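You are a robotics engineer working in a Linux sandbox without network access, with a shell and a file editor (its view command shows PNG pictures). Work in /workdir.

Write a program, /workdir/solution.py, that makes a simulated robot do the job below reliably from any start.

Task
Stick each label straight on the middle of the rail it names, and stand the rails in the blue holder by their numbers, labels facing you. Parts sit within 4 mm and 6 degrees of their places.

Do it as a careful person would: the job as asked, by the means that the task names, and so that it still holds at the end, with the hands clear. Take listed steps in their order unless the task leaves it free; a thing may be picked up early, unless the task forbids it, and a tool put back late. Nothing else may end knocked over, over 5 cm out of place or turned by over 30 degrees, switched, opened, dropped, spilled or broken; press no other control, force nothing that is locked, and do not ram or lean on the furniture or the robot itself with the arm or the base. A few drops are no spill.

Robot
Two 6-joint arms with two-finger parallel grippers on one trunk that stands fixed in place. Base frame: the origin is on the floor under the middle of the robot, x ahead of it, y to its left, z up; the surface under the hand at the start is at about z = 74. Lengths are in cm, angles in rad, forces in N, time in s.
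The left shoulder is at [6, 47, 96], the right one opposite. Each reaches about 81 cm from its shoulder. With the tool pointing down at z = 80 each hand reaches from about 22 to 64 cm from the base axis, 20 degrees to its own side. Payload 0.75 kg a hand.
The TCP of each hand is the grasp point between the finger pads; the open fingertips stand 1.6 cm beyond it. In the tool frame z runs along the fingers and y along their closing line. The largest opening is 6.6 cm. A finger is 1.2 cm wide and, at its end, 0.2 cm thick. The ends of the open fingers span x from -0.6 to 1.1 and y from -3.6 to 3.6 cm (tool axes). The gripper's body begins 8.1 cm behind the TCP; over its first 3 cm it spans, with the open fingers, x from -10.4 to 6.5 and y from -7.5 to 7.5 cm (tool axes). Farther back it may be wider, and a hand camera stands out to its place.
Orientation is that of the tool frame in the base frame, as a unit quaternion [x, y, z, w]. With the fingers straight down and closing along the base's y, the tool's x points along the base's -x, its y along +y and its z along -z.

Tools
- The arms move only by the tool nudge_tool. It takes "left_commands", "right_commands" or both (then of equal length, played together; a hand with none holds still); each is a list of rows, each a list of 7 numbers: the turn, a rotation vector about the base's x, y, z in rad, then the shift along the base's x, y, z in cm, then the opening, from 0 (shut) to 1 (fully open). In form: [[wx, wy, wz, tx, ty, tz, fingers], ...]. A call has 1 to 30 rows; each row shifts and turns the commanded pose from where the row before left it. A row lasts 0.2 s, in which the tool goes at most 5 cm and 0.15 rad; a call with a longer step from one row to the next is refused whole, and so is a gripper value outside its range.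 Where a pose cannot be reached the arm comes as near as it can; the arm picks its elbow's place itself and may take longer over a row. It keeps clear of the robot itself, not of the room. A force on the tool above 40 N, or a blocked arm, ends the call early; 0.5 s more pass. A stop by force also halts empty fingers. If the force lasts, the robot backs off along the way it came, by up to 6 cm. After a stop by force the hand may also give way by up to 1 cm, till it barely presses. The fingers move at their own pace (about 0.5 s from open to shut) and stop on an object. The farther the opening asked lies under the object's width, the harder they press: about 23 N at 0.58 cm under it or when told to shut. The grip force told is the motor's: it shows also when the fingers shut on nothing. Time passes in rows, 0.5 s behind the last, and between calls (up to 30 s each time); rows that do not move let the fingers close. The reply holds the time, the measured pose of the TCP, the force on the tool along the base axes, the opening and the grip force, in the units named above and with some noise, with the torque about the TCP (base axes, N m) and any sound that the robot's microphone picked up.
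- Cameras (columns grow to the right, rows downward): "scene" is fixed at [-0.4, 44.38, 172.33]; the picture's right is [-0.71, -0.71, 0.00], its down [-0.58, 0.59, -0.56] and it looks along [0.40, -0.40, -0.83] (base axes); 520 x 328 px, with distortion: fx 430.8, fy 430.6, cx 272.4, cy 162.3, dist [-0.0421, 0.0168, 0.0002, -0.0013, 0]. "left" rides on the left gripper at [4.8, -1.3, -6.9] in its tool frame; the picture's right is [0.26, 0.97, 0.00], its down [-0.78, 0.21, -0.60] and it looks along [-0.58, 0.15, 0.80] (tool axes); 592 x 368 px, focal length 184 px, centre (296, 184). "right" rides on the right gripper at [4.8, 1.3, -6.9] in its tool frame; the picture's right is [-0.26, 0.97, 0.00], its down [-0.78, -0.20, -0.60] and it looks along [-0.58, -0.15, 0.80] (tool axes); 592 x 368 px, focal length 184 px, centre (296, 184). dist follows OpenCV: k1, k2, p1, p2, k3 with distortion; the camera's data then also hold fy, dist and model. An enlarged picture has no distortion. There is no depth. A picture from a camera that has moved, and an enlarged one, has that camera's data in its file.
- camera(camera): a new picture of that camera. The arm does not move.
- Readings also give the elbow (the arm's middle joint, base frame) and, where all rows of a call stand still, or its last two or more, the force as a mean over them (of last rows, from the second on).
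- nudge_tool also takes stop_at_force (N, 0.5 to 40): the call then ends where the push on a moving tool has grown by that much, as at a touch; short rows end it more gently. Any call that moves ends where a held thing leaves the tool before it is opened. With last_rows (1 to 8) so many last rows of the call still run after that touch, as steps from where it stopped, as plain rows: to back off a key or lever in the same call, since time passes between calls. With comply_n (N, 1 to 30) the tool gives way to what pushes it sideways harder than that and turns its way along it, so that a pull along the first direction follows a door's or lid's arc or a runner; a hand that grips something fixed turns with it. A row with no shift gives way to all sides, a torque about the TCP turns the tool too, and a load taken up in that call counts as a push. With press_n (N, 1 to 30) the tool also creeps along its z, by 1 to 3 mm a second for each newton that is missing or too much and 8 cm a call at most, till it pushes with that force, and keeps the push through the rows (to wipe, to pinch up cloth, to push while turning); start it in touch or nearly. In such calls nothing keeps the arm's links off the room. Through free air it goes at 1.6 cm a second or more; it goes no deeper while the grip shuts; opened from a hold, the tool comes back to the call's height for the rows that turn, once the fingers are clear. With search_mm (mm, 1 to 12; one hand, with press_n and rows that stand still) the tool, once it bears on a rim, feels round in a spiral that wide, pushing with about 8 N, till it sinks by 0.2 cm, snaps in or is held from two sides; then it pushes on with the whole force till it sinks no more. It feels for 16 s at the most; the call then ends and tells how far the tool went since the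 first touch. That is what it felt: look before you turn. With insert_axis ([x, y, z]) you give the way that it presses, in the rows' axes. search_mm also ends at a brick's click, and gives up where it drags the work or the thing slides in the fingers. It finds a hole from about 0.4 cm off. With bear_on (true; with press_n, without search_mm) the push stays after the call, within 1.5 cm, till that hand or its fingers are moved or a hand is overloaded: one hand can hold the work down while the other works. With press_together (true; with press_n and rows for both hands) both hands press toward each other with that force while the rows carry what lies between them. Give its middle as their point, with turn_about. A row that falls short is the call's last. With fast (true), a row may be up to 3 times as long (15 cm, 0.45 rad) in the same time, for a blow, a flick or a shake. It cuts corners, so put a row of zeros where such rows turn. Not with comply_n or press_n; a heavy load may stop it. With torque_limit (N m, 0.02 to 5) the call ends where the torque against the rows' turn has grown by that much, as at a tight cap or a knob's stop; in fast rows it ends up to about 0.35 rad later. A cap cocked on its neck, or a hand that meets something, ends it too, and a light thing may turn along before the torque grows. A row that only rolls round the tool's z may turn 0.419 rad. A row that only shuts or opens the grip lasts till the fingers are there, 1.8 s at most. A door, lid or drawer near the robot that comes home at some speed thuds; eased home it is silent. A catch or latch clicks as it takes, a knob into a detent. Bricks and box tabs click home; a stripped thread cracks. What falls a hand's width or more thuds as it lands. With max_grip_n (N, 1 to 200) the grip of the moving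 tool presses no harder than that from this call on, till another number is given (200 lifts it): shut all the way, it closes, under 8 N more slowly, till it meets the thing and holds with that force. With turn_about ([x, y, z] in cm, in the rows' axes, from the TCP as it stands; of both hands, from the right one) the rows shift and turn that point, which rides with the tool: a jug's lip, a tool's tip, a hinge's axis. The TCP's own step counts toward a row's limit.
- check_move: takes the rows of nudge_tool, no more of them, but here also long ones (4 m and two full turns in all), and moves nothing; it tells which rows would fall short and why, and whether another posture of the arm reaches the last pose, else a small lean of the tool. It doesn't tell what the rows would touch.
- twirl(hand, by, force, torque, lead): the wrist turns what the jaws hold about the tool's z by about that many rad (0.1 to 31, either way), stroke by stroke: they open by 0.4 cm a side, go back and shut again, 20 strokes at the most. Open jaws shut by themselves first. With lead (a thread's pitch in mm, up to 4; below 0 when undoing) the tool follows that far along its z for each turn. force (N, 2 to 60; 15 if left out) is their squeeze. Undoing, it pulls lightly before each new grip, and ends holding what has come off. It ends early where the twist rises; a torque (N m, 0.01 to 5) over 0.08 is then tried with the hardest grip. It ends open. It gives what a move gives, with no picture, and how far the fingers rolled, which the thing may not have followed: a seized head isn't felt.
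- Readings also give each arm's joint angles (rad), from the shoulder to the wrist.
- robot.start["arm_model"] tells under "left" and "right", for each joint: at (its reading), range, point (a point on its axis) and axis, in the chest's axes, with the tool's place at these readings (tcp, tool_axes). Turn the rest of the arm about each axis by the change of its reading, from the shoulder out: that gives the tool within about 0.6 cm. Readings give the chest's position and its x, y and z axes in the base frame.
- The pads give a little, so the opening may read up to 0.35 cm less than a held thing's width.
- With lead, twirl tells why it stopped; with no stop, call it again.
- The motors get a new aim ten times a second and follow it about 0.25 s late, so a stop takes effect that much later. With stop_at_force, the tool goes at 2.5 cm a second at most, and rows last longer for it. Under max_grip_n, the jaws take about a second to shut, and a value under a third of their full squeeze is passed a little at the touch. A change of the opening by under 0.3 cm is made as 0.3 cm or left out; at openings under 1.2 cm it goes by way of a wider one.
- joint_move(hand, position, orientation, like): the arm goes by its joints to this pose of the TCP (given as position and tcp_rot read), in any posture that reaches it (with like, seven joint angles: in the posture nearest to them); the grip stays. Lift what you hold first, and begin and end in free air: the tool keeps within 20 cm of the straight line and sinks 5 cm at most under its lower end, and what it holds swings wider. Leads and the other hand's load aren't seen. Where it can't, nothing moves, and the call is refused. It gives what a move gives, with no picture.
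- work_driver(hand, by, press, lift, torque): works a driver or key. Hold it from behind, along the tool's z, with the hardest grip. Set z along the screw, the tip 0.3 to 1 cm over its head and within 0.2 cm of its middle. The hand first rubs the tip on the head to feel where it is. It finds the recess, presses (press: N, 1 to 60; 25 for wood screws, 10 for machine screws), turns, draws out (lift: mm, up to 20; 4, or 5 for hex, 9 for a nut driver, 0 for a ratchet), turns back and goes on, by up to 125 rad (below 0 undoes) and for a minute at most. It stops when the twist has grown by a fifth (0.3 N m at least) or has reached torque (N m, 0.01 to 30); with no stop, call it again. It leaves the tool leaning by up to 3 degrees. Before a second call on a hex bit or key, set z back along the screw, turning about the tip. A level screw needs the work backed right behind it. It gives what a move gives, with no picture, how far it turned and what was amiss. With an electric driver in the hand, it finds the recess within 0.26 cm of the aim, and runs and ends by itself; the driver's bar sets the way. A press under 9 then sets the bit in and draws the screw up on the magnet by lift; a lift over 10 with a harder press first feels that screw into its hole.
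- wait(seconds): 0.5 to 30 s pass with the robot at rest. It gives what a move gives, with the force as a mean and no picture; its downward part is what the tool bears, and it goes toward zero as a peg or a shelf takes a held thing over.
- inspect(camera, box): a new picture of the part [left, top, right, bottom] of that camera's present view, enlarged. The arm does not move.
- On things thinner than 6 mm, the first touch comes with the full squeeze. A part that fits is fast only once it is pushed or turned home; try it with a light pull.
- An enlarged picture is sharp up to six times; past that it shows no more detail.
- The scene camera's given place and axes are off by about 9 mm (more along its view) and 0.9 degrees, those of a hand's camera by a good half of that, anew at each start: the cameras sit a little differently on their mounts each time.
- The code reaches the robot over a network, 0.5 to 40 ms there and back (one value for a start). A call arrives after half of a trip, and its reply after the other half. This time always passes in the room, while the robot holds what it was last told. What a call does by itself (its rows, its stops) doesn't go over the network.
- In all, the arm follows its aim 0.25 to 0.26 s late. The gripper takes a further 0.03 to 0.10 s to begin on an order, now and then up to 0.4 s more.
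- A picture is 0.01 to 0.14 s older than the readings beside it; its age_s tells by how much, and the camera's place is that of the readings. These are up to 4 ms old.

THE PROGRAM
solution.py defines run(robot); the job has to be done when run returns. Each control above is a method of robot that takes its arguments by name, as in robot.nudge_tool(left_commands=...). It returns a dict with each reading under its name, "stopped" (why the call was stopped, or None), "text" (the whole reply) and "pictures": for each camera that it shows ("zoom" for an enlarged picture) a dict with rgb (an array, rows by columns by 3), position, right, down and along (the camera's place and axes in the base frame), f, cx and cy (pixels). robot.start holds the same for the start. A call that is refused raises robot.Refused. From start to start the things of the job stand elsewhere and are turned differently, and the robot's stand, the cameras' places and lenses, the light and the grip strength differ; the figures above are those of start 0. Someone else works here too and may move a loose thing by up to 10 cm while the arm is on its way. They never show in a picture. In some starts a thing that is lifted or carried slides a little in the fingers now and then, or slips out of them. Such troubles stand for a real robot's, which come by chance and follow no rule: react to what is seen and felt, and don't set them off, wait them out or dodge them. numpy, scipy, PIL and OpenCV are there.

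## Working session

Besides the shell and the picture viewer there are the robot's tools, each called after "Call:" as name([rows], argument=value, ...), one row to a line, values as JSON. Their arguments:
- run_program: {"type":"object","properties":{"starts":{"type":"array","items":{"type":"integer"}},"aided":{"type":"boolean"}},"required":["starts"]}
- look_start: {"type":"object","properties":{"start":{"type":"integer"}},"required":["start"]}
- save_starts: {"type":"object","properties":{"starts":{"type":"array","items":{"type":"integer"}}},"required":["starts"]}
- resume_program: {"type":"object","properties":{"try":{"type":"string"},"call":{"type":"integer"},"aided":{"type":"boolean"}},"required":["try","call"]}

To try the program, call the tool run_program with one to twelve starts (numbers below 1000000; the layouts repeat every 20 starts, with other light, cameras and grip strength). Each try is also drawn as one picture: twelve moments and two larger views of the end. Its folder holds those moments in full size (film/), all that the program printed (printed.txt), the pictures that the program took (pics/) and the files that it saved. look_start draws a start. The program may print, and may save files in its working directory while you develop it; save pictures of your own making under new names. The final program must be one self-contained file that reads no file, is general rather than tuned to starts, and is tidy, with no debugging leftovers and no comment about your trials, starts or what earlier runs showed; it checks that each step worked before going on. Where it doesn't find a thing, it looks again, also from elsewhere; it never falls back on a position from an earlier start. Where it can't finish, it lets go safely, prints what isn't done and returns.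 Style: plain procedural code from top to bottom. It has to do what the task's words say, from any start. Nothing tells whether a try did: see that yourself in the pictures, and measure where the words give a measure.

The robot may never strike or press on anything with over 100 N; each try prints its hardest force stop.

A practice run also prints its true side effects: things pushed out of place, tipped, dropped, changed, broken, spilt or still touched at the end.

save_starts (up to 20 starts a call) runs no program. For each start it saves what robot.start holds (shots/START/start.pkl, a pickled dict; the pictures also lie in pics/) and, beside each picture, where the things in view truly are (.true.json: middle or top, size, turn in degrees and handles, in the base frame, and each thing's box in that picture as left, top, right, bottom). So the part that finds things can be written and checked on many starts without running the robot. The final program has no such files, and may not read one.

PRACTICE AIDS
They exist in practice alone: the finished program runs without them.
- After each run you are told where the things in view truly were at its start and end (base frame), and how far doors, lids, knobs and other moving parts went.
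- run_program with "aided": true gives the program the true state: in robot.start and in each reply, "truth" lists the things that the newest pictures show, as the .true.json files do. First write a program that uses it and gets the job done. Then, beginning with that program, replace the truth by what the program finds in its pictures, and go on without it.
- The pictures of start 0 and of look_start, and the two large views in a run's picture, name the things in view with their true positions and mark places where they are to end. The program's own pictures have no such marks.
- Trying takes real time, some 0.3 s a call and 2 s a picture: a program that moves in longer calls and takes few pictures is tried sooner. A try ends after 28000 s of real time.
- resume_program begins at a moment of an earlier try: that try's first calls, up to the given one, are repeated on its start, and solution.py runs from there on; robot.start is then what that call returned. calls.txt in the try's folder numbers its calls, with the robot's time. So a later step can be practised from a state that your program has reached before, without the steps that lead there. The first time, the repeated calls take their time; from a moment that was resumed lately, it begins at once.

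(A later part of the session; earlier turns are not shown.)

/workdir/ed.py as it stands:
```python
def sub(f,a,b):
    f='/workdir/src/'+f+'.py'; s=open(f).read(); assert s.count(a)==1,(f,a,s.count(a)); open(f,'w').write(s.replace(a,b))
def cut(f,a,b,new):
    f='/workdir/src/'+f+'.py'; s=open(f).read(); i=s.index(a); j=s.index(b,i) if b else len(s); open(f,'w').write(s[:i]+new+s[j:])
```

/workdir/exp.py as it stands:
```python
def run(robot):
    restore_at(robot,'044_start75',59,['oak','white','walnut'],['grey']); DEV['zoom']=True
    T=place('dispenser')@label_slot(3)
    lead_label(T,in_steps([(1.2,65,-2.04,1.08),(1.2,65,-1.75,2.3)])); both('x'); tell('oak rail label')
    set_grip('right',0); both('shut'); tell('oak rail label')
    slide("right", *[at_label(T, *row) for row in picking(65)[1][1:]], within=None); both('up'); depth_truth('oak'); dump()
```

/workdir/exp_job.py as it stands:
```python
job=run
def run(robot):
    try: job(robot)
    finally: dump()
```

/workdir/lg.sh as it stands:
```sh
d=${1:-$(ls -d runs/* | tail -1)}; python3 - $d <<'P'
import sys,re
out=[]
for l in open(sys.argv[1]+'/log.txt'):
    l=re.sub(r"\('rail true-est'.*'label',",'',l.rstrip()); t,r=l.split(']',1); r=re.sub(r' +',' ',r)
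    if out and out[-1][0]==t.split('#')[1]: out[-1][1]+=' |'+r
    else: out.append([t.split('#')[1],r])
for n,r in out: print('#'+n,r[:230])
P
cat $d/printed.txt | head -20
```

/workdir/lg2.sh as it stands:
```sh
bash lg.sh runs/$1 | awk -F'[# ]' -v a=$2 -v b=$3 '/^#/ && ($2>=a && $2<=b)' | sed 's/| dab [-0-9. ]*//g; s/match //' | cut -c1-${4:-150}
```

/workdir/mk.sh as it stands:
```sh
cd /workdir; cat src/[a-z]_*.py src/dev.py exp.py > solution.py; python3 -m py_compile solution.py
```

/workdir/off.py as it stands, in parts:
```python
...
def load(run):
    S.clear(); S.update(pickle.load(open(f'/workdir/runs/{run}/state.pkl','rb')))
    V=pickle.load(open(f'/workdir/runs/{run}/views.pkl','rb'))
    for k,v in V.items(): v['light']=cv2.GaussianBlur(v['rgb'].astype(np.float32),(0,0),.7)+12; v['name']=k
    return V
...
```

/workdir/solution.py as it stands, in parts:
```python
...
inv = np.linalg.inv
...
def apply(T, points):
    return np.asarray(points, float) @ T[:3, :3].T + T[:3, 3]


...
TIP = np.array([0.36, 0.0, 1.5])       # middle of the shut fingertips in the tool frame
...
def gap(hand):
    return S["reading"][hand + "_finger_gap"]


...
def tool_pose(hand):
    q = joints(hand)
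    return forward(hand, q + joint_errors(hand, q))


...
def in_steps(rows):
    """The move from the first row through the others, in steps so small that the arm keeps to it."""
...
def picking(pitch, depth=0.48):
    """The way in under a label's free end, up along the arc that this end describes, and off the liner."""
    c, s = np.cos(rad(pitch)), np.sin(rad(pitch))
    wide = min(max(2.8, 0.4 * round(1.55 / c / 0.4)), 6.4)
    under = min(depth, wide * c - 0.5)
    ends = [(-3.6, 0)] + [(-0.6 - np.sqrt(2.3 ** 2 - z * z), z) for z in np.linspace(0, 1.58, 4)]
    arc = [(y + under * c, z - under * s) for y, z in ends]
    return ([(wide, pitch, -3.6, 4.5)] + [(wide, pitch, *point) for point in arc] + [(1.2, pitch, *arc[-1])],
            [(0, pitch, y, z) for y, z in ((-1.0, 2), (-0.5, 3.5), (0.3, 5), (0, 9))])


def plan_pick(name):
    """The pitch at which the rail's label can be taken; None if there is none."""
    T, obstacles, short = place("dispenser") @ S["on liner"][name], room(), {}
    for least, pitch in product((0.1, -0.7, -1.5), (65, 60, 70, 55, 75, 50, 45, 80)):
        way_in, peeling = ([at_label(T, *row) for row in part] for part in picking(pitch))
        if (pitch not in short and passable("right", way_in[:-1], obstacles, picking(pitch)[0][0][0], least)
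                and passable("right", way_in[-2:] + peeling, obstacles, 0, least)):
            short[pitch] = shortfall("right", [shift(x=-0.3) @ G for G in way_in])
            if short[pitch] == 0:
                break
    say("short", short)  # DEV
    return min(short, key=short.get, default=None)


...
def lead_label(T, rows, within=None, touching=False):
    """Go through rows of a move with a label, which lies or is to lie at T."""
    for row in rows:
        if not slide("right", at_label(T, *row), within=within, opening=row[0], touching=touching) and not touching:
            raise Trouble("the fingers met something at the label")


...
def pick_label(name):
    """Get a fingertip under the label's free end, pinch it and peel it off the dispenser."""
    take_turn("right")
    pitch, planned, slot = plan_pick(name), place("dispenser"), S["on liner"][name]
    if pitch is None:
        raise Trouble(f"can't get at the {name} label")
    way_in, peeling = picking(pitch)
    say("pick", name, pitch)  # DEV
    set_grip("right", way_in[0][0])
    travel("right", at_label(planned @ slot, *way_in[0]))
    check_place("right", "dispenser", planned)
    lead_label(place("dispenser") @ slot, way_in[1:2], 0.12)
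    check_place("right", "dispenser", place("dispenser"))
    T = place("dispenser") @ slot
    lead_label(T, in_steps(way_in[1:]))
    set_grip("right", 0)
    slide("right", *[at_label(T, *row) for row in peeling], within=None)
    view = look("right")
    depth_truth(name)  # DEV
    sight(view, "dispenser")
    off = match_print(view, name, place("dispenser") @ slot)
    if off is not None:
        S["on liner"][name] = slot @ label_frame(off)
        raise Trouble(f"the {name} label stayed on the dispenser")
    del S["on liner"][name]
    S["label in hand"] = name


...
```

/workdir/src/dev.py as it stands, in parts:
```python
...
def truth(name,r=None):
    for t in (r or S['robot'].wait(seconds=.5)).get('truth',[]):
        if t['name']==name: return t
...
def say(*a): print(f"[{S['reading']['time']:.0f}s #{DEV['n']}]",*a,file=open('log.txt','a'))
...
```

View /workdir/v/m1.png

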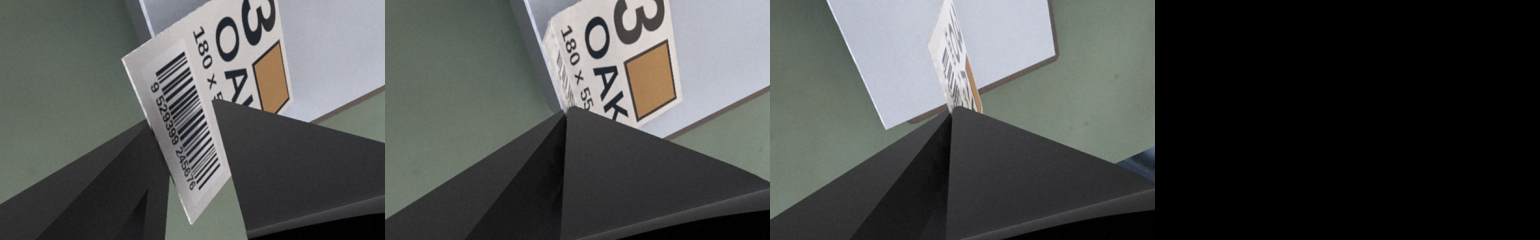

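```bash
cd /workdir && grep -h "def picking" runs/043_start64/solution.py; cat > /tmp/e.py <<'E'
from ed import *
cut('f_plan','    return ([(wide, pitch, -3.6, 4.5)]','\n\ndef plan_pick','''    return ([(wide, pitch, -3.6, 4.5)] + [(wide, pitch, *point) for point in arc]
            + [(1.2, pitch, *np.add(arc[-1], rise)) for rise in ((0, 0), (0.55, 1.2))],
            [(0, pitch, y, z) for y, z in ((-0.4, 3.6), (0.3, 5), (0, 9))])
''')
sub('f_plan','way_in[:-1], obstacles','way_in[:-2], obstacles')
sub('f_plan','way_in[-2:] + peeling','way_in[-3:] + peeling')
sub('h_labels','''    lead_label(T, in_steps(way_in[1:]))
''','''    lead_label(T, in_steps(way_in[1:-1])); end_truth(name, T)  # DEV
    way_in = way_in[-3:]  # DEV
    lead_label(T, in_steps(way_in[1:]))
    end_truth(name, T)  # DEV
''')
open('src/dev.py','a').write('''def end_truth(name,T):
    t=truth(name+' rail label')
    if t: say('lifted',t['tilt'],(t['foot_top_z'][1]-apply(tool_pose('right'),TIP-(0,gap('right')/2,0))[2]).round(2),apply(inv(T),t['centre'])[1].round(1))
''')
E
PYTHONPATH=. python3 /tmp/e.py; cp exp_job.py exp.py; bash mk.sh; cat > sm4.py <<'E'
import sys,re,glob
for pat in sys.argv[1:]:
  for d in sorted(glob.glob(f'runs/{pat}*')):
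    try: L=open(d+'/log.txt').read().split('\n')
    except: continue
    stage=None; print(d[5:],open(d+'/printed.txt').read().count('Not done'))
    for l in L:
        if not l: continue
        t,r=l.split(']',1); r=r.strip(); k=t.split('#')[1]; v=[float(x) for x in re.findall(r'-?\d+\.?\d*',r)]
        if r.startswith('pick'): seq=[' #'+k,r[5:8]+r[-2:]]; stage='pick'; n=0
        if r.startswith('lifted'): seq.append(f'{v[0]:.0f}/{v[1]:.1f}')
        if r.startswith('depth'): seq.append(f'd{v[0]:.1f}/{v[2]:.1f}')
        if r.startswith('match'):
            m=v; n+=1
            if stage=='go': seq.append(f'{100*m[1]:.0f}'+('?' if m[4]<.75 else ''))
        if r.startswith('peel'): seq.append('peel')
        if r.startswith('aim'): stage='go'; seq.append(f'n{n-1} a{v[1]:.1f} |{100*m[1]:.0f}'); pin=True
        if r.startswith('dab') and stage=='go' and pin: seq.append(f'F{v[2]-v[1]:.0f}'); pin=False
        if r.startswith('LABEL'): print(' '.join(seq),'=>',*v); stage=None
        if r.startswith('SETBACK'): print('   #'+k,r)
        if r.startswith('held rail not'): print(f'   #{k} unmeasured')
    if stage: print(' '.join(seq))
E
```

```text
def picking(pitch, depth=0.55):
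```

Call:
run_program(starts=[78,79,81,91], aided=true)

```text
start 78: the program ran to its end; ended at 1360 s after 1306 calls; force stops 0; side effects: none; picture: runs/052_start78/film.png
truly, at the start (base frame, cm): walnut rail middle [36.2, -4.8, 74.9], turned 113.0 degrees; walnut rail label middle [43.7, -56.1, 81.6], turned -97.0 degrees; white rail middle [47.0, 19.1, 74.9], turned -73.0 degrees; white rail label middle [45.2, -44.2, 81.6], turned -97.0 degrees; oak rail middle [37.7, 7.7, 74.9], turned -89.0 degrees; oak rail label middle [43.0, -62.0, 81.6], turned -97.0 degrees; grey rail middle [31.3, -24.4, 74.9], turned 103.0 degrees; grey rail label middle [44.5, -50.1, 81.6], turned -97.0 degrees; part label dispenser middle [48.2, -53.6, 77.7], turned -97.0 degrees; labelling leaflet middle [71.3, -15.7, 87.3], turned -99.0 degrees
truly, at the end (base frame, cm): walnut rail middle [27.4, -6.3, 74.9], turned 16.0 degrees; walnut rail label middle [43.7, -56.1, 81.5], turned -97.0 degrees; white rail middle [47.0, -19.4, 85.3], turned -90.0 degrees; white rail label middle [46.1, -19.6, 85.3], turned -90.0 degrees; oak rail middle [47.0, -26.7, 83.8], turned -90.0 degrees; oak rail label middle [46.1, -26.7, 84.0], turned -90.0 degrees; grey rail middle [47.0, -33.8, 82.3], turned -90.0 degrees; grey rail label middle [46.0, -33.7, 82.3], turned -90.0 degrees; part label dispenser middle [48.2, -53.6, 77.7], turned -97.0 degrees
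Setback: the grey label stayed on the dispenser
Setback: the grey label stayed on the dispenser
Setback: the grey label stayed on the dispenser
Setback: the walnut label stayed on the dispenser
Setback: the walnut label stayed on the dispenser
Setback: the walnut label stayed on the dispenser
Setback: the grey label stayed on the dispenser
Setback: the walnut label stayed on the dispenser
Setback: the walnut label stayed on the dispenser
Setback: the walnut label stayed on the dispenser
Setback: the walnut label stayed on the dispenser
Setback: the walnut label stayed on the dispenser
Setback: the walnut label stayed on the dispenser
Not done: the walnut rail has no label.
Not done: the walnut rail is not in the holder.

start 79: the program ran to its end; ended at 1488 s after 1488 calls; force stops 0; side effects: none; picture: runs/052_start79/film.png
truly, at the start (base frame, cm): walnut rail middle [42.5, -0.7, 74.9], turned -94.0 degrees; walnut rail label middle [37.7, -57.9, 81.6], turned -65.0 degrees; white rail middle [45.5, 21.4, 74.9], turned 103.0 degrees; white rail label middle [32.6, -47.0, 81.6], turned -65.0 degrees; oak rail middle [38.1, 10.3, 74.9], turned -79.0 degrees; oak rail label middle [40.2, -63.3, 81.6], turned -65.0 degrees; grey rail middle [34.2, -15.6, 74.9], turned -130.0 degrees; grey rail label middle [35.1, -52.5, 81.6], turned -65.0 degrees
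truly, at the end (base frame, cm): walnut rail middle [35.9, 0.1, 74.9], turned 45.0 degrees; walnut rail label middle [37.7, -57.9, 81.5], turned -65.0 degrees; white rail middle [52.1, -19.4, 85.3], turned 90.0 degrees; white rail label middle [51.1, -19.3, 85.8], turned -90.0 degrees; oak rail middle [30.0, -15.1, 74.9], turned 165.0 degrees; oak rail label middle [40.2, -63.3, 81.5], turned -65.0 degrees; grey rail middle [37.7, -24.0, 74.9], turned 150.0 degrees; grey rail label middle [36.1, -52.1, 81.5], turned -65.0 degrees; part label dispenser middle [40.2, -53.4, 77.7], turned -65.0 degrees
Setback: the grey label stayed on the dispenser
Setback: the grey label stayed on the dispenser
Setback: the grey label stayed on the dispenser
Setback: the oak label stayed on the dispenser
Setback: the oak label stayed on the dispenser
Setback: the oak label stayed on the dispenser
Setback: the white label stayed on the dispenser
Setback: the walnut label stayed on the dispenser
Setback: the walnut label stayed on the dispenser
Setback: the walnut label stayed on the dispenser
Setback: the grey label stayed on the dispenser
Setback: the grey label stayed on the dispenser
Setback: the grey label stayed on the dispenser
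Setback: the oak label stayed on the dispenser
Setback: the oak label stayed on the dispenser
Setback: the oak label stayed on the dispenser
Setback: the walnut label stayed on the dispenser
Setback: the walnut label stayed on the dispenser
Setback: the walnut label stayed on the dispenser
Setback: the grey label stayed on the dispenser
Setback: the grey label stayed on the dispenser
Setback: the grey label stayed on the dispenser
Setback: the oak label stayed on the dispenser
Setback: the oak label stayed on the dispenser
Setback: the oak label stayed on the dispenser
Setback: the walnut label stayed on the dispenser
Setback: the walnut label stayed on the dispenser
Setback: the walnut label stayed on the dispenser
Not done: the grey rail has no label.
Not done: the grey rail is not in the holder.
Not done: the oak rail has no label.
Not done: the oak rail is not in the holder.
Not done: the label is not true on the middle of the white rail.
Not done: the walnut rail has no label.
Not done: the walnut rail is not in the holder.

start 81: the program ran to its end; ended at 1194 s after 1179 calls; force stops 5, the hardest at 65 N; side effects: none; picture: runs/052_start81/film.png
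truly, at the start (base frame, cm): walnut rail middle [38.5, -2.7, 74.9], turned -75.0 degrees; walnut rail label middle [25.1, -53.8, 81.6], turned -116.0 degrees; white rail middle [42.3, 23.5, 74.9], turned 79.0 degrees; white rail label middle [30.2, -43.0, 81.6], turned -116.0 degrees; oak rail middle [32.8, 8.7, 74.9], turned -95.0 degrees; oak rail label middle [22.5, -59.2, 81.6], turned -116.0 degrees; grey rail middle [26.2, -26.7, 74.9], turned -3.0 degrees; grey rail label middle [27.6, -48.4, 81.6], turned -116.0 degrees; labelling leaflet middle [67.6, -30.3, 87.3], turned -98.0 degrees; part label dispenser middle [30.1, -52.9, 77.7], turned -116.0 degrees
truly, at the end (base frame, cm): walnut rail middle [30.0, -20.7, 74.9], turned 166.0 degrees; walnut rail label middle [28.5, -55.4, 81.5], turned -116.0 degrees; white rail middle [42.0, -19.5, 85.3], turned 90.0 degrees; white rail label middle [41.1, -19.6, 85.1], turned -90.0 degrees; oak rail middle [41.9, -26.7, 83.8], turned -90.0 degrees; oak rail label middle [41.0, -26.6, 83.6], turned -90.0 degrees; grey rail middle [42.0, -33.9, 82.3], turned -90.0 degrees; grey rail label middle [41.1, -34.0, 82.1], turned -90.0 degrees; part label dispenser middle [30.1, -52.9, 77.7], turned -116.0 degrees
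Setback: the right arm is held back
Setback: the right arm was stopped on its way
Setback: the white rail is not in the fingers
Setback: the white rail is not in the fingers
Setback: the walnut label stayed on the dispenser
Setback: the walnut label stayed on the dispenser
Setback: the walnut label stayed on the dispenser
Setback: the walnut label stayed on the dispenser
Setback: the fingers met something at the label
Setback: the fingers met something at the label
Setback: the fingers met something at the label
Setback: the fingers met something at the label
Setback: the fingers met something at the label
Not done: the walnut rail has no label.
Not done: the walnut rail is not in the holder.

start 91: the program ran to its end; ended at 1293 s after 1270 calls; force stops 0; side effects: none; picture: runs/052_start91/film.png
truly, at the start (base frame, cm): walnut rail middle [32.3, -9.0, 74.9], turned -81.0 degrees; walnut rail label middle [31.0, -59.2, 81.6], turned -56.0 degrees; white rail middle [43.7, 18.5, 74.9], turned -44.0 degrees; white rail label middle [24.4, -49.3, 81.6], turned -56.0 degrees; oak rail middle [34.2, 1.4, 74.9], turned -100.0 degrees; oak rail label middle [34.4, -64.2, 81.6], turned -56.0 degrees; grey rail middle [27.2, -31.7, 74.9], turned -27.0 degrees; grey rail label middle [27.7, -54.3, 81.6], turned -56.0 degrees; part label dispenser middle [32.8, -54.4, 77.7], turned -56.0 degrees; labelling leaflet middle [69.2, -27.3, 87.3], turned -87.0 degrees
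truly, at the end (base frame, cm): walnut rail middle [32.3, -9.0, 74.9], turned -81.0 degrees; walnut rail label middle [31.0, -59.2, 81.5], turned -56.0 degrees; white rail middle [43.7, 18.5, 74.9], turned -44.0 degrees; white rail label middle [24.4, -49.3, 81.6], turned -56.0 degrees; oak rail middle [41.9, -31.7, 83.8], turned -90.0 degrees; oak rail label middle [41.0, -31.9, 84.3], turned -90.0 degrees; grey rail middle [32.2, -20.7, 74.9], turned 165.0 degrees; grey rail label middle [27.7, -54.3, 81.5], turned -56.0 degrees; part label dispenser middle [32.8, -54.4, 77.7], turned -56.0 degrees
Setback: the grey label stayed on the dispenser
Setback: the grey label stayed on the dispenser
Setback: the grey label stayed on the dispenser
Setback: the oak label stayed on the dispenser
Setback: the oak label stayed on the dispenser
Setback: the oak label stayed on the dispenser
Setback: no way to handle the white rail where it lies
Setback: no way to handle the white rail where it lies
Setback: no way to handle the white rail where it lies
Setback: the walnut label stayed on the dispenser
Setback: the walnut label stayed on the dispenser
Setback: the walnut label stayed on the dispenser
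Setback: the grey label stayed on the dispenser
Setback: the grey label stayed on the dispenser
Setback: the grey label stayed on the dispenser
Setback: the oak label stayed on the dispenser
Setback: the oak label stayed on the dispenser
Setback: the oak label stayed on the dispenser
Setback: no way to handle the white rail where it lies
Setback: no way to handle the white rail where it lies
Setback: no way to handle the white rail where it lies
Setback: the walnut label stayed on the dispenser
Setback: the walnut label stayed on the dispenser
Setback: the walnut label stayed on the dispenser
Setback: the grey label stayed on the dispenser
Setback: the grey label stayed on the dispenser
Setback: the grey label stayed on the dispenser
Setback: the oak label stayed on the dispenser
Setback: the oak label stayed on the dispenser
Setback: no way to handle the white rail where it lies
Setback: no way to handle the white rail where it lies
Setback: no way to handle the white rail where it lies
Setback: the walnut label stayed on the dispenser
Setback: the walnut label stayed on the dispenser
Setback: the walnut label stayed on the dispenser
Not done: the grey rail has no label.
Not done: the grey rail is not in the holder.
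Not done: the label is not true on the middle of the oak rail.
Not done: the white rail has no label.
Not done: the white rail is not in the holder.
Not done: the walnut rail has no label.
Not done: the walnut rail is not in the holder.
```

```bash
cd /workdir && python3 sm4.py 052
```

```text
052_start78 2
   #24 SETBACK the grey label stayed on the dispenser
   #27 SETBACK the grey label stayed on the dispenser
   #30 SETBACK the grey label stayed on the dispenser
 #36 oak65 24/0.4 37/-0.0 d-0.0/0.2 n5 a0.2 |-2 2 4 8 8 18 18 F7 16 19 18 => 0.0 0.18 -0.01
 #80 whi65 22/0.4 38/0.2 d0.4/0.1 n4 a0.1 |1 1 -1 -1 -1 -2 -0 F7 -1 -3 -2 => 0.16 -0.02 -0.0
   #121 SETBACK the walnut label stayed on the dispenser
   #124 SETBACK the walnut label stayed on the dispenser
   #127 SETBACK the walnut label stayed on the dispenser
   #135 SETBACK the grey label stayed on the dispenser
 #135 gre70 25/0.5 37/0.1 d0.2/0.2 n6 a0.2 |-10 -7 -8 -2 -4 -2 -3 F10 -0 -2 -2 => -0.16 -0.02 0.02
   #173 SETBACK the walnut label stayed on the dispenser
   #176 SETBACK the walnut label stayed on the dispenser
   #179 SETBACK the walnut label stayed on the dispenser
   #182 SETBACK the walnut label stayed on the dispenser
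   #185 SETBACK the walnut label stayed on the dispenser
   #188 SETBACK the walnut label stayed on the dispenser
 #185 wal70 0/-0.0 0/-2.8 d-5.9/-3.1
052_start79 7
   #29 SETBACK the grey label stayed on the dispenser
   #32 SETBACK the grey label stayed on the dispenser
   #35 SETBACK the grey label stayed on the dispenser
   #43 SETBACK the oak label stayed on the dispenser
   #46 SETBACK the oak label stayed on the dispenser
   #49 SETBACK the oak label stayed on the dispenser
   #65 SETBACK the white label stayed on the dispenser
 #65 whi65 20/0.7 34/0.6 d0.8/-0.3 n4 a0.2 |15 9 8 3 1 2 9 F8 42 40 43 => -0.17 0.43 -0.0
   #106 SETBACK the walnut label stayed on the dispenser
   #109 SETBACK the walnut label stayed on the dispenser
   #112 SETBACK the walnut label stayed on the dispenser
   #115 SETBACK the grey label stayed on the dispenser
   #118 SETBACK the grey label stayed on the dispenser
   #121 SETBACK the grey label stayed on the dispenser
   #124 SETBACK the oak label stayed on the dispenser
   #127 SETBACK the oak label stayed on the dispenser
   #130 SETBACK the oak label stayed on the dispenser
   #133 SETBACK the walnut label stayed on the dispenser
   #136 SETBACK the walnut label stayed on the dispenser
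   #139 SETBACK the walnut label stayed on the dispenser
   #142 SETBACK the grey label stayed on the dispenser
   #146 SETBACK the grey label stayed on the dispenser
   #150 SETBACK the grey label stayed on the dispenser
   #153 SETBACK the oak label stayed on the dispenser
   #156 SETBACK the oak label stayed on the dispenser
   #159 SETBACK the oak label stayed on the dispenser
   #162 SETBACK the walnut label stayed on the dispenser
   #165 SETBACK the walnut label stayed on the dispenser
   #168 SETBACK the walnut label stayed on the dispenser
 #165 wal65 0/0.1 0/-2.7 d-5.4/-4.1
052_start81 2
 #26 gre70 23/0.6 37/0.3 d0.5/-0.1 n6 a0.1 |-13 -13 -14 -16 -17 -19 -20 F7 -19 -18 -18 => 0.04 -0.18 -0.0
   #63 SETBACK the right arm is held back
 #63 oak80 30/0.9 31/0.2 d0.4/-0.1 n3 a-0.0 |11 -12 -17 -22 -23 -25 -24 F7 -18 -24 -23 => -0.16 -0.23 -0.01
   #100 SETBACK the right arm was stopped on its way
   #103 SETBACK the white rail is not in the fingers
 #109 whi75 25/0.7 37/0.2 d0.5/-0.0 n4 a0.0 |-2 -14 -10 -15 -17 -15 -10 F10 -11 -15 -17 => 0.05 -0.17 -0.01
   #146 SETBACK the walnut label stayed on the dispenser
   #149 SETBACK the walnut label stayed on the dispenser
   #152 SETBACK the walnut label stayed on the dispenser
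   #155 SETBACK the walnut label stayed on the dispenser
   #156 SETBACK the fingers met something at the label
   #159 SETBACK the fingers met something at the label
   #160 SETBACK the fingers met something at the label
   #161 SETBACK the fingers met something at the label
   #162 SETBACK the fingers met something at the label
 #161 wal70
052_start91 7
   #29 SETBACK the grey label stayed on the dispenser
   #32 SETBACK the grey label stayed on the dispenser
   #35 SETBACK the grey label stayed on the dispenser
   #43 SETBACK the oak label stayed on the dispenser
   #46 SETBACK the oak label stayed on the dispenser
   #49 SETBACK the oak label stayed on the dispenser
   #49 SETBACK no way to handle the white rail where it lies
   #49 SETBACK no way to handle the white rail where it lies
   #49 SETBACK no way to handle the white rail where it lies
   #52 SETBACK the walnut label stayed on the dispenser
   #55 SETBACK the walnut label stayed on the dispenser
   #58 SETBACK the walnut label stayed on the dispenser
   #66 SETBACK the grey label stayed on the dispenser
   #69 SETBACK the grey label stayed on the dispenser
   #72 SETBACK the grey label stayed on the dispenser
   #75 SETBACK the oak label stayed on the dispenser
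   #78 SETBACK the oak label stayed on the dispenser
   #81 SETBACK the oak label stayed on the dispenser
   #81 SETBACK no way to handle the white rail where it lies
   #81 SETBACK no way to handle the white rail where it lies
   #81 SETBACK no way to handle the white rail where it lies
   #84 SETBACK the walnut label stayed on the dispenser
   #87 SETBACK the walnut label stayed on the dispenser
   #90 SETBACK the walnut label stayed on the dispenser
   #93 SETBACK the grey label stayed on the dispenser
   #96 SETBACK the grey label stayed on the dispenser
   #99 SETBACK the grey label stayed on the dispenser
   #102 SETBACK the oak label stayed on the dispenser
   #105 SETBACK the oak label stayed on the dispenser
 #105 oak65 19/0.6 32/0.6 d0.7/0.1 n4 a0.3 |-2 -5 -9 -9 -14 -13 -12 F4 56 53 52 => 0.21 0.52 0.01
   #138 SETBACK no way to handle the white rail where it lies
   #138 SETBACK no way to handle the white rail where it lies
   #138 SETBACK no way to handle the white rail where it lies
   #141 SETBACK the walnut label stayed on the dispenser
   #144 SETBACK the walnut label stayed on the dispenser
   #147 SETBACK the walnut label stayed on the dispenser
 #144 wal65 0/0.1 0/-2.9 d-5.4/-3.9
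```

```bash
cd /workdir && for s in 78 79 81 91; do echo -n "$s: "; grep -E "pick|lifted" runs/052_start$s/log.txt | awk '$3=="pick"{printf " %s%s",substr($4,1,2),$5} $3=="lifted"{printf ":%d/%.1f",$4,$5}' | sed 's/:0\/-[23]\.[0-9]/x/g' | cut -c1-330; echo; done; grep -h "def picking" -A9 runs/043_start64/solution.py | tail -7;  grep -h "def pick_label" -A16 runs/043_start64/solution.py | tail -9; python3 - <<'E'
import pickle,numpy as np,glob
for r in sorted(glob.glob('runs/04[34]*')+glob.glob('runs/052*')):
    S=pickle.load(open(r+'/state.pkl','rb')); print(r[-2:],S['x'][0].round(2),end=' | ')
E
```

```text
78:  gr70:0/-0.1x gr70:0/0.1x gr70:0/0.0x oa65:24/0.4:37/-0.0 wh65:22/0.4:38/0.2 wa70:0/0.0x wa70:0/0.0x wa70:0/0.1x gr70:0/-1.5x gr70:25/0.5:37/0.1 wa70:0/0.1x wa70:0/0.1x wa70:0/0.2x wa70:0/0.1x wa70:0/0.1x wa70:0/-0.0x

79:  gr65:0/0.2x gr65:0/0.3x gr65:0/0.1x oa65:0/0.1x oa65:0/0.2x oa65:0/0.2x wh65:0/0.1x wh65:20/0.7:34/0.6 wa65:0/0.1x wa65:0/0.1x wa65:0/0.1x gr65:0/0.1x gr65:0/0.1x gr65:0/0.1x oa65:0/0.1x oa65:0/0.1x oa65:0/0.1x wa65:0/0.2x wa65:0/0.2x wa65:0/-0.0x gr65:0/-1.4x gr65:0/-1.4x gr65:0/-1.3x oa65:0/0.1x oa65:0/0.1x oa65:0/0.1x wa65:0

81:  gr70:23/0.6:37/0.3 oa80 oa80:30/0.9:31/0.2 wh75:25/0.7:37/0.2 wa80:0/0.5x wa80:0/-1.5x wa75:0/-1.3x wa75:0/-1.3x wa70 wa70 wa70 wa70 wa70

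91:  gr65:0/0.1x gr65:0/0.2x gr65:0/0.2x oa65:0/0.2x oa65:0/0.2x oa65:0/0.3x wa65:0/0.2x wa65:0/0.1x wa65:0/0.3x gr65:0/0.2x gr65:0/0.3x gr65:0/0.3x oa65:0/0.3x oa65:0/0.1x oa65:0/0.3x wa65:0/0.2x wa65:0/0.1x wa65:0/0.1x gr65:0/0.3x gr65:0/0.3x gr65:0/0.2x oa65:0/0.3x oa65:0/0.2x oa65:19/0.6:32/0.6 wa65:0/0.1x wa65:0/-0.0x wa65:0/0.

    wide = min(max(2.8, 0.4 * round(1.55 / c / 0.4)), 6.4)
    under = min(depth, wide * c - 0.5)
    ends = [(-3.6, 0)] + [(-0.6 - np.sqrt(2.3 ** 2 - z * z), z) for z in np.linspace(0, 1.58, 4)]
    arc = [(y + under * c, z - under * s) for y, z in ends]
    return ([(wide, pitch, -3.6, 4.5)] + [(wide, pitch, *point) for point in arc] + [(1.2, pitch, *arc[-1])],
            [(0, pitch, y, z) for y, z in ((-1.0, 2), (-0.5, 3.5), (0.3, 5), (0, 9))])

    set_grip("right", way_in[0][0])
    travel("right", at_label(planned @ slot, *way_in[0]))
    check_place("right", "dispenser", planned)
    lead_label(place("dispenser") @ slot, way_in[1:2], 0.12)
    check_place("right", "dispenser", place("dispenser"))
    T = place("dispenser") @ slot
    lead_label(T, in_steps(way_in[1:]))
    set_grip("right", 0)
    slide("right", *[at_label(T, *row) for row in peeling], within=None)
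64 74.12 | 67 74.29 | 69 74.24 | 71 74.41 | 70 74.01 | 72 74.25 | 73 74.23 | 74 74.21 | 75 74.08 | 76 74.15 | 78 74.39 | 79 74.35 | 81 74.2 | 91 74.38 | 
```

```bash
cd /workdir && bash lg2.sh 052_start79 74 82 110 | cut -c1-100; bash lg2.sh 052_start91 114 122 100; bash lg2.sh 052_start81 69 74 100;  python3 - <<'E'
import pickle,cv2,numpy as np
ims=[]
for r,ks in (('79',(77,78,80,81)),('91',(117,118,120,121))):
  V=pickle.load(open(f'runs/052_start{r}/views.pkl','rb'))
  for k in ks:
    im=cv2.resize(V[f'{k:03d}']['rgb'][85:185,215:345,::-1],None,fx=3,fy=3,interpolation=cv2.INTER_CUBIC); cv2.putText(im,str(k),(3,14),0,.5,(0,255,255)); ims.append(im)
cv2.imwrite('v/m1.png',np.vstack([np.hstack(ims[:4]),np.hstack(ims[4:])]))
E
```

```text
#74  white [-0.11 0.15] [0.1 6.7] 0.96 | tip [-0.29 -1.58 1.95] [-0.1, 0.5, 2.3]) | aim [-0.21 0.23 
#75  white [-0.29 0.09] [-0.1 0. ] 0.97 | tip [-0.43 -1.61 1.42] [-0.31, 0.49, 2.0])
#76  white [-0.3 0.08] [0.4 0. ] 0.96 | tip [-0.43 -1.3 1.54] [-0.22, 0.69, 2.1])
#77  white [-0.28 0.03] [-0.4 0. ] 0.95 | tip [-0.41 -1.05 1.76] [-0.26, 1.09, 2.2])
#78  white [-0.3 0.01] [1. 0.] 0.93 | tip [-0.41 -0.59 1.48] [-0.28, 1.08, 2.0])
#79  white [-0.31 0.02] [1.1 1.4] 0.9 | tip [-0.35 -0.93 1.97] [-0.25, 1.09, 2.3])
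#80  white [-0.29 0.09] [1.9 1.5] 0.86 | tip [-0.44 -1.14 1.61] [-0.25, 1.19, 2.1]) | off [ 57.59 -5
#81  white [-0.15 0.42] [-0.1 0.3] 0.93 | tip [-0.19 -4.54 2.4 ] [-0.22, 0.49, 0.9])
#82  white [-0.16 0.4 ] [-0.1 0. ] 0.94 | tip [-0.24 -4.54 4.17] [-0.22, 0.49, 0.9]) 
#114  oak [ 0.04 -0.02] [0.1 6.5] 0.97 | tip [ 0.13 -1.66 1.93] [0.11, 0.41, 2.2]) | aim [0.07 0.31 
#115  oak [ 0.12 -0.05] [0.8 5.6] 0.92 | tip [ 0.24 -1.81 1.61] [0.16, 0.32, 2.1])
#116  oak [ 0.13 -0.09] [-0.1 6. ] 0.96 | tip [ 0.25 -1.55 1.47] [0.19, 0.46, 2.0])
#117  oak [ 0.15 -0.09] [-0.1 4.8] 0.95 | tip [ 0.16 -1.23 1.56] [0.17, 0.69, 2.1])
#118  oak [ 0.12 -0.14] [-0.4 8.1] 0.94 | tip [ 0.17 -1.13 2.08] [0.14, 0.91, 2.3])
#119  oak [ 0.12 -0.13] [-0. 7.9] 0.89 | tip [ 0.2 -1.06 1.67] [0.14, 0.91, 2.1])
#120  oak [ 0.11 -0.12] [0.4 7.4] 0.89 | tip [ 0.15 -0.99 1.77] [0.11, 0.77, 2.2]) | off [29.61 3.35
#121  oak [0.17 0.56] [-0.2 2.4] 0.88 | tip [ 0.36 -4.07 2.3 ] [0.27, 0.52, 1.2])
#122  oak [0.17 0.53] [0.6 0. ] 0.95 | tip [ 0.32 -4.27 4.2 ] [0.18, 0.47, 0.9]) 
#69  oak [0.16 0.75] [ 0.3 29.9] 0.88 | tip [ 0.09 -0.58 3.38] [0.05, 1.36, 2.8])
#70  oak [ 0.07 -0.01] [-0.3 17.4] 0.94 | tip [-0.07 -1.74 2.69] [-0.01, 0.41, 2.5])
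#71  oak [0.07 0.11] [-0.6 6.5] 0.96 | tip [-0.1 -1.82 2.18] [-0.03, 0.51, 2.2]) | aim [-0.11 -0.04 
#72  oak [ 0.02 -0.12] [-0. 0.] 0.97 | tip [-0.05 -2.06 1.5 ] [-0.05, 0.19, 1.9])
#73  oak [-0.11 -0.17] [-0.8 0. ] 0.97 | tip [-0.24 -1.73 1.65] [-0.13, 0.48, 1.9])
#74  oak [-0.13 -0.22] [-1.2 1.1] 0.94 | tip [-0.23 -1.38 1.77] [-0.05, 0.61, 2.0])
```

View /workdir/v/m1.png

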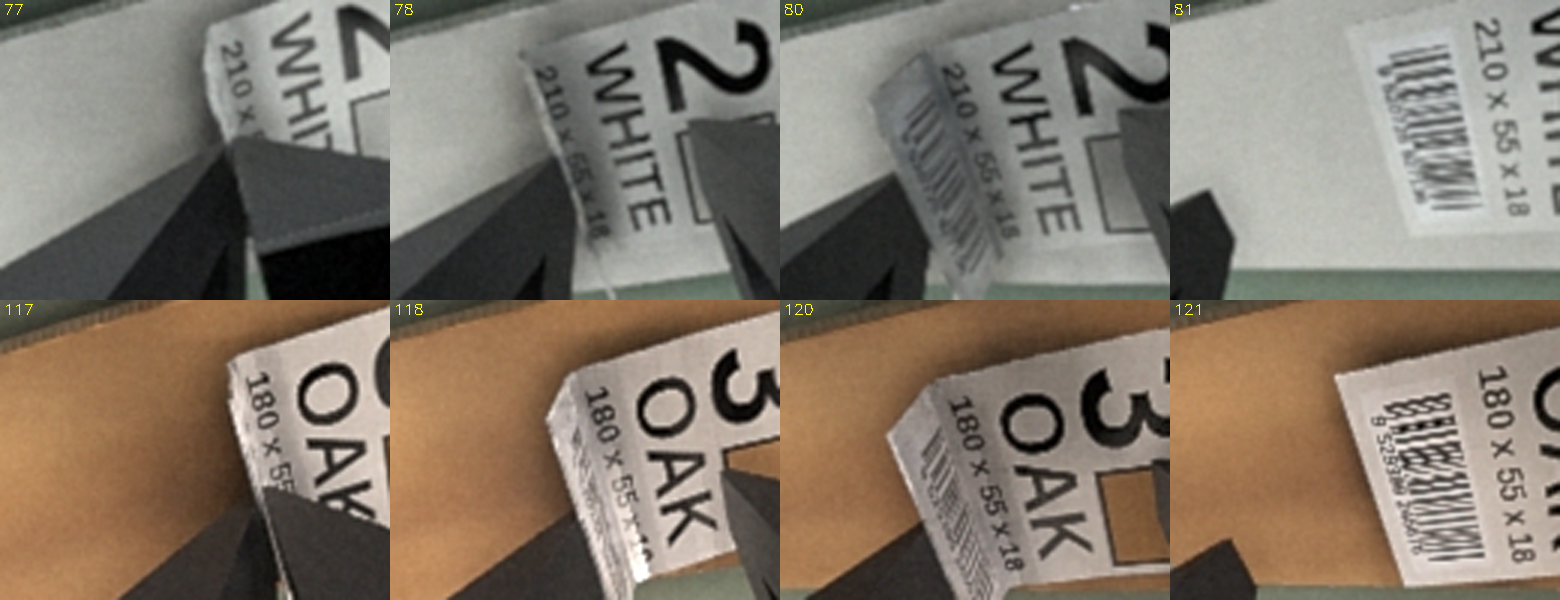

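```bash
cd /workdir && bash lg2.sh 052_start81 60 66 230; bash lg2.sh 052_start81 95 108 200;  bash lg2.sh 052_start81 143 146 200; bash lg.sh runs/044_start76 | grep -B2 -E "SETBACK" | cut -c1-220 | head -20; bash lg.sh runs/044_start70 | grep -B1 -E "SETBACK the fing" | cut -c1-220
```

```text
#60  slip [ 0. -0.02 0.21 0. 0. 0. ]
#61  slip [ 0. -0. 0.24 0. -0. 0. ]
#62  check oak [-0.03 0.12 0. ] | short {75: 0.3, 80: 0} | pick oak 80
#63  check dispenser [-0.03 -0.01 -0. ] | SETBACK the right arm is held back | reading None [6.61, 6.61] | truth [[29.6, -20.9, 74.9], 165.0, 0] | short {75: 1.1, 80: 0.5} | pick oak 80
#64  check dispenser [-0.02 0.01 -0. ]
#65  check dispenser [0. 0.06 0. ] | lifted 30 0.86 0.3 | lifted 31 0.2 0.5
#66  depth 0.44 [-0. -0.07] | oak [ 0.96 -1.23] [0.5 0. ] 0.14
#95  slip [-0.01 -0.22 -0.01 0. 0. -0.01]
#97  check white [ 0.06 -0.13 0.01] | carry white right [ 30. -21.]
#98  check white [ 0.23 -0.09 -0. ]
#99  check white [ 0.02 -0.01 -0. ] | shut [ 28.55 -21.43 76.13] [-0.6, -0.9, 3.0] gap 5.44 27.5
#100  slip [-0. -0.13 -0.01 -0.01 0. -0. ] | SETBACK the right arm was stopped on its way | reading stopped in row 3 (right hand): the held thing left the tool; the commanded pose is now the measured 
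#101  carry white right [ 30. -21.]
#102  check white [ 0.09 -0.02 -0. ]
#103  check white [ 0.03 0.03 -0. ] | shut [ 28.55 -21.96 75.98] [0.0, 0.7, 2.0] gap 5.44 27.9 | SETBACK the white rail is not in the fingers | reading stopped in row 3 (right hand): the held thing le
#104  carry white right [ 30. -21.]
#105  check white [ 0.14 0.06 -0. ]
#106  check white [ 0.03 -0.04 0. ] | shut [ 28.53 -22.13 75.92] [-1.5, 0.2, 5.4] gap 5.44 27.7
#107  slip [-0. -0.08 0.13 -0.01 -0. -0. ]
#108  slip [ 0.01 -0.05 0.15 -0.01 -0. 0. ]
#143  check walnut [-0.04 0.05 0. ] | short {75: 0.8, 80: 0} | pick walnut 80
#144  check dispenser [ 0.04 -0.05 0. ]
#145  check dispenser [-0.04 0.03 -0. ] | lifted 0 0.51 0.6 | lifted 0 -2.4 -0.1
#146  depth -5.94 [ 0.26 -1.28] | walnut [-0. 0.01] [0. 0.] 0.98 | SETBACK the walnut label stayed on the dispenser | reading None [6.61, 0.0] | truth [[30.0, -20.7, 74.9], 166.0, 0] | short {75: 2.0,
#80  check white [ 0.02 0.16 -0. ]
#81  check white [0. 0.01 0. ] | shut [38.21 34.5 76.03] [-3.6, 0.0, 1.7] gap 5.43 33.0
#82  slip [ 0. -0.16 0.1 -0.01 -0. 0. ] | SETBACK the left arm was stopped on its way | reading stopped in row 19 (left hand): the held thing left the tool; the commanded pose is now the measured one [0.0, 6.34] | truth 
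--
#115  check walnut [0.14 0.02 0. ]
#116  check walnut [-0.01 0.03 -0. ] | shut [58.4 13.01 75.8 ] [4.3, -4.4, 8.3] gap 5.43 33.2
#117  slip [-0. 0.11 0.25 0.01 0. -0. ] | SETBACK the left arm was stopped on its way | reading stopped in row 4 (left hand): the force on the tool passed its limit at 54 N (the readings are from after the stop); the com
--
#120  check walnut [-0.01 0.01 -0. ]
#121  check walnut [ 0.01 0.03 -0. ] | shut [58.56 12.54 76.36] [5.7, -4.4, 4.8] gap 5.43 32.9
#122  slip [-0. -0.06 -0.13 -0. -0. 0. ] | SETBACK the left arm is held back | reading stopped in row 6 (left hand): the arm was blocked; the commanded pose is now the measured one [5.24, 6.34] | truth [[46.5, 3.0, 81.3]
--
#146  match walnut [-0.01 0.15] [0.8 0. ] 0.95 | tip [-0.39 -3.51 3.97] [0.03, 0.1, 0.9]) | LABEL walnut [0.03 0.15 0.01] | TRUE label on rail [0.03 0.1 0.9 ] 0.0 0 [75.8, 75.9] rail [29.9, -7.7, 74.9] -164.0
#147  check walnut [-0.01 -0.01 0. ]
#149  check walnut [ 0.07 -0.05 0. ] | SETBACK the fingers met something at the walnut rail | reading None [6.6, 6.6] | truth [[29.9, -7.7, 74.9], -164.0, 0]
#43  check grey [ 0.15 0.05 -0. ]
#45  check grey [-0.08 -0.09 -0. ] | SETBACK the fingers met something at the grey rail | reading None [6.6, 6.6] | truth [[28.0, -11.6, 74.9], 0.0, 0]
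```

```bash
cd /workdir && bash lg2.sh 044_start76 113 125 100; grep -E "#1(17|22|23)\]" runs/044_start76/log.txt | grep truth; python3 - <<'E'
import cv2,numpy as np
d='runs/044_start76/'
ims=[cv2.resize(cv2.imread(d+f),(520,324)) for f in ('116.jpg','m2.png','m3.png')]
cv2.imwrite('v/m1.png',np.hstack(ims))
E
```

```text
#113  slip [-0.01 -0.8 0.1 -0.07 -0. 0. ] | end [-0.19 -3.76 0.02] [-0.3, 0.9, 1.5]
#114  standing [ 0.08 -0.11 0.16 -0.02 0. -0. ] 132 1.0 | carry walnut left [30. -9.]
#115  check walnut [0.14 0.02 0. ]
#116  check walnut [-0.01 0.03 -0. ] | shut [58.4 13.01 75.8 ] [4.3, -4.4, 8.3] gap 5.43 33.2
#117  slip [-0. 0.11 0.25 0.01 0. -0. ] | SETBACK the left arm was stopped on its way | reading stop
#118  slip [-0. -0.01 0.68 -0.06 0. 0. ]
#119  check walnut [ 0.24 -0.18 -0. ] | carry walnut left [30. -9.]
#120  check walnut [-0.01 0.01 -0. ]
#121  check walnut [ 0.01 0.03 -0. ] | shut [58.56 12.54 76.36] [5.7, -4.4, 4.8] gap 5.43 32.9
#122  slip [-0. -0.06 -0.13 -0. -0. 0. ] | SETBACK the left arm is held back | reading stopped in ro
#123  slip [-0.01 -0.23 1.92 0.04 0. 0.02]
#124  check walnut [-0.17 0.04 0. ] | carry walnut left [30. -9.]
#125  check walnut [-0.04 -0.12 -0.01]
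[722s #117]   truth [[46.2, 5.0, 79.8], -121.0, 4]
[761s #122]   truth [[46.5, 3.0, 81.3], -134.0, 2]
```

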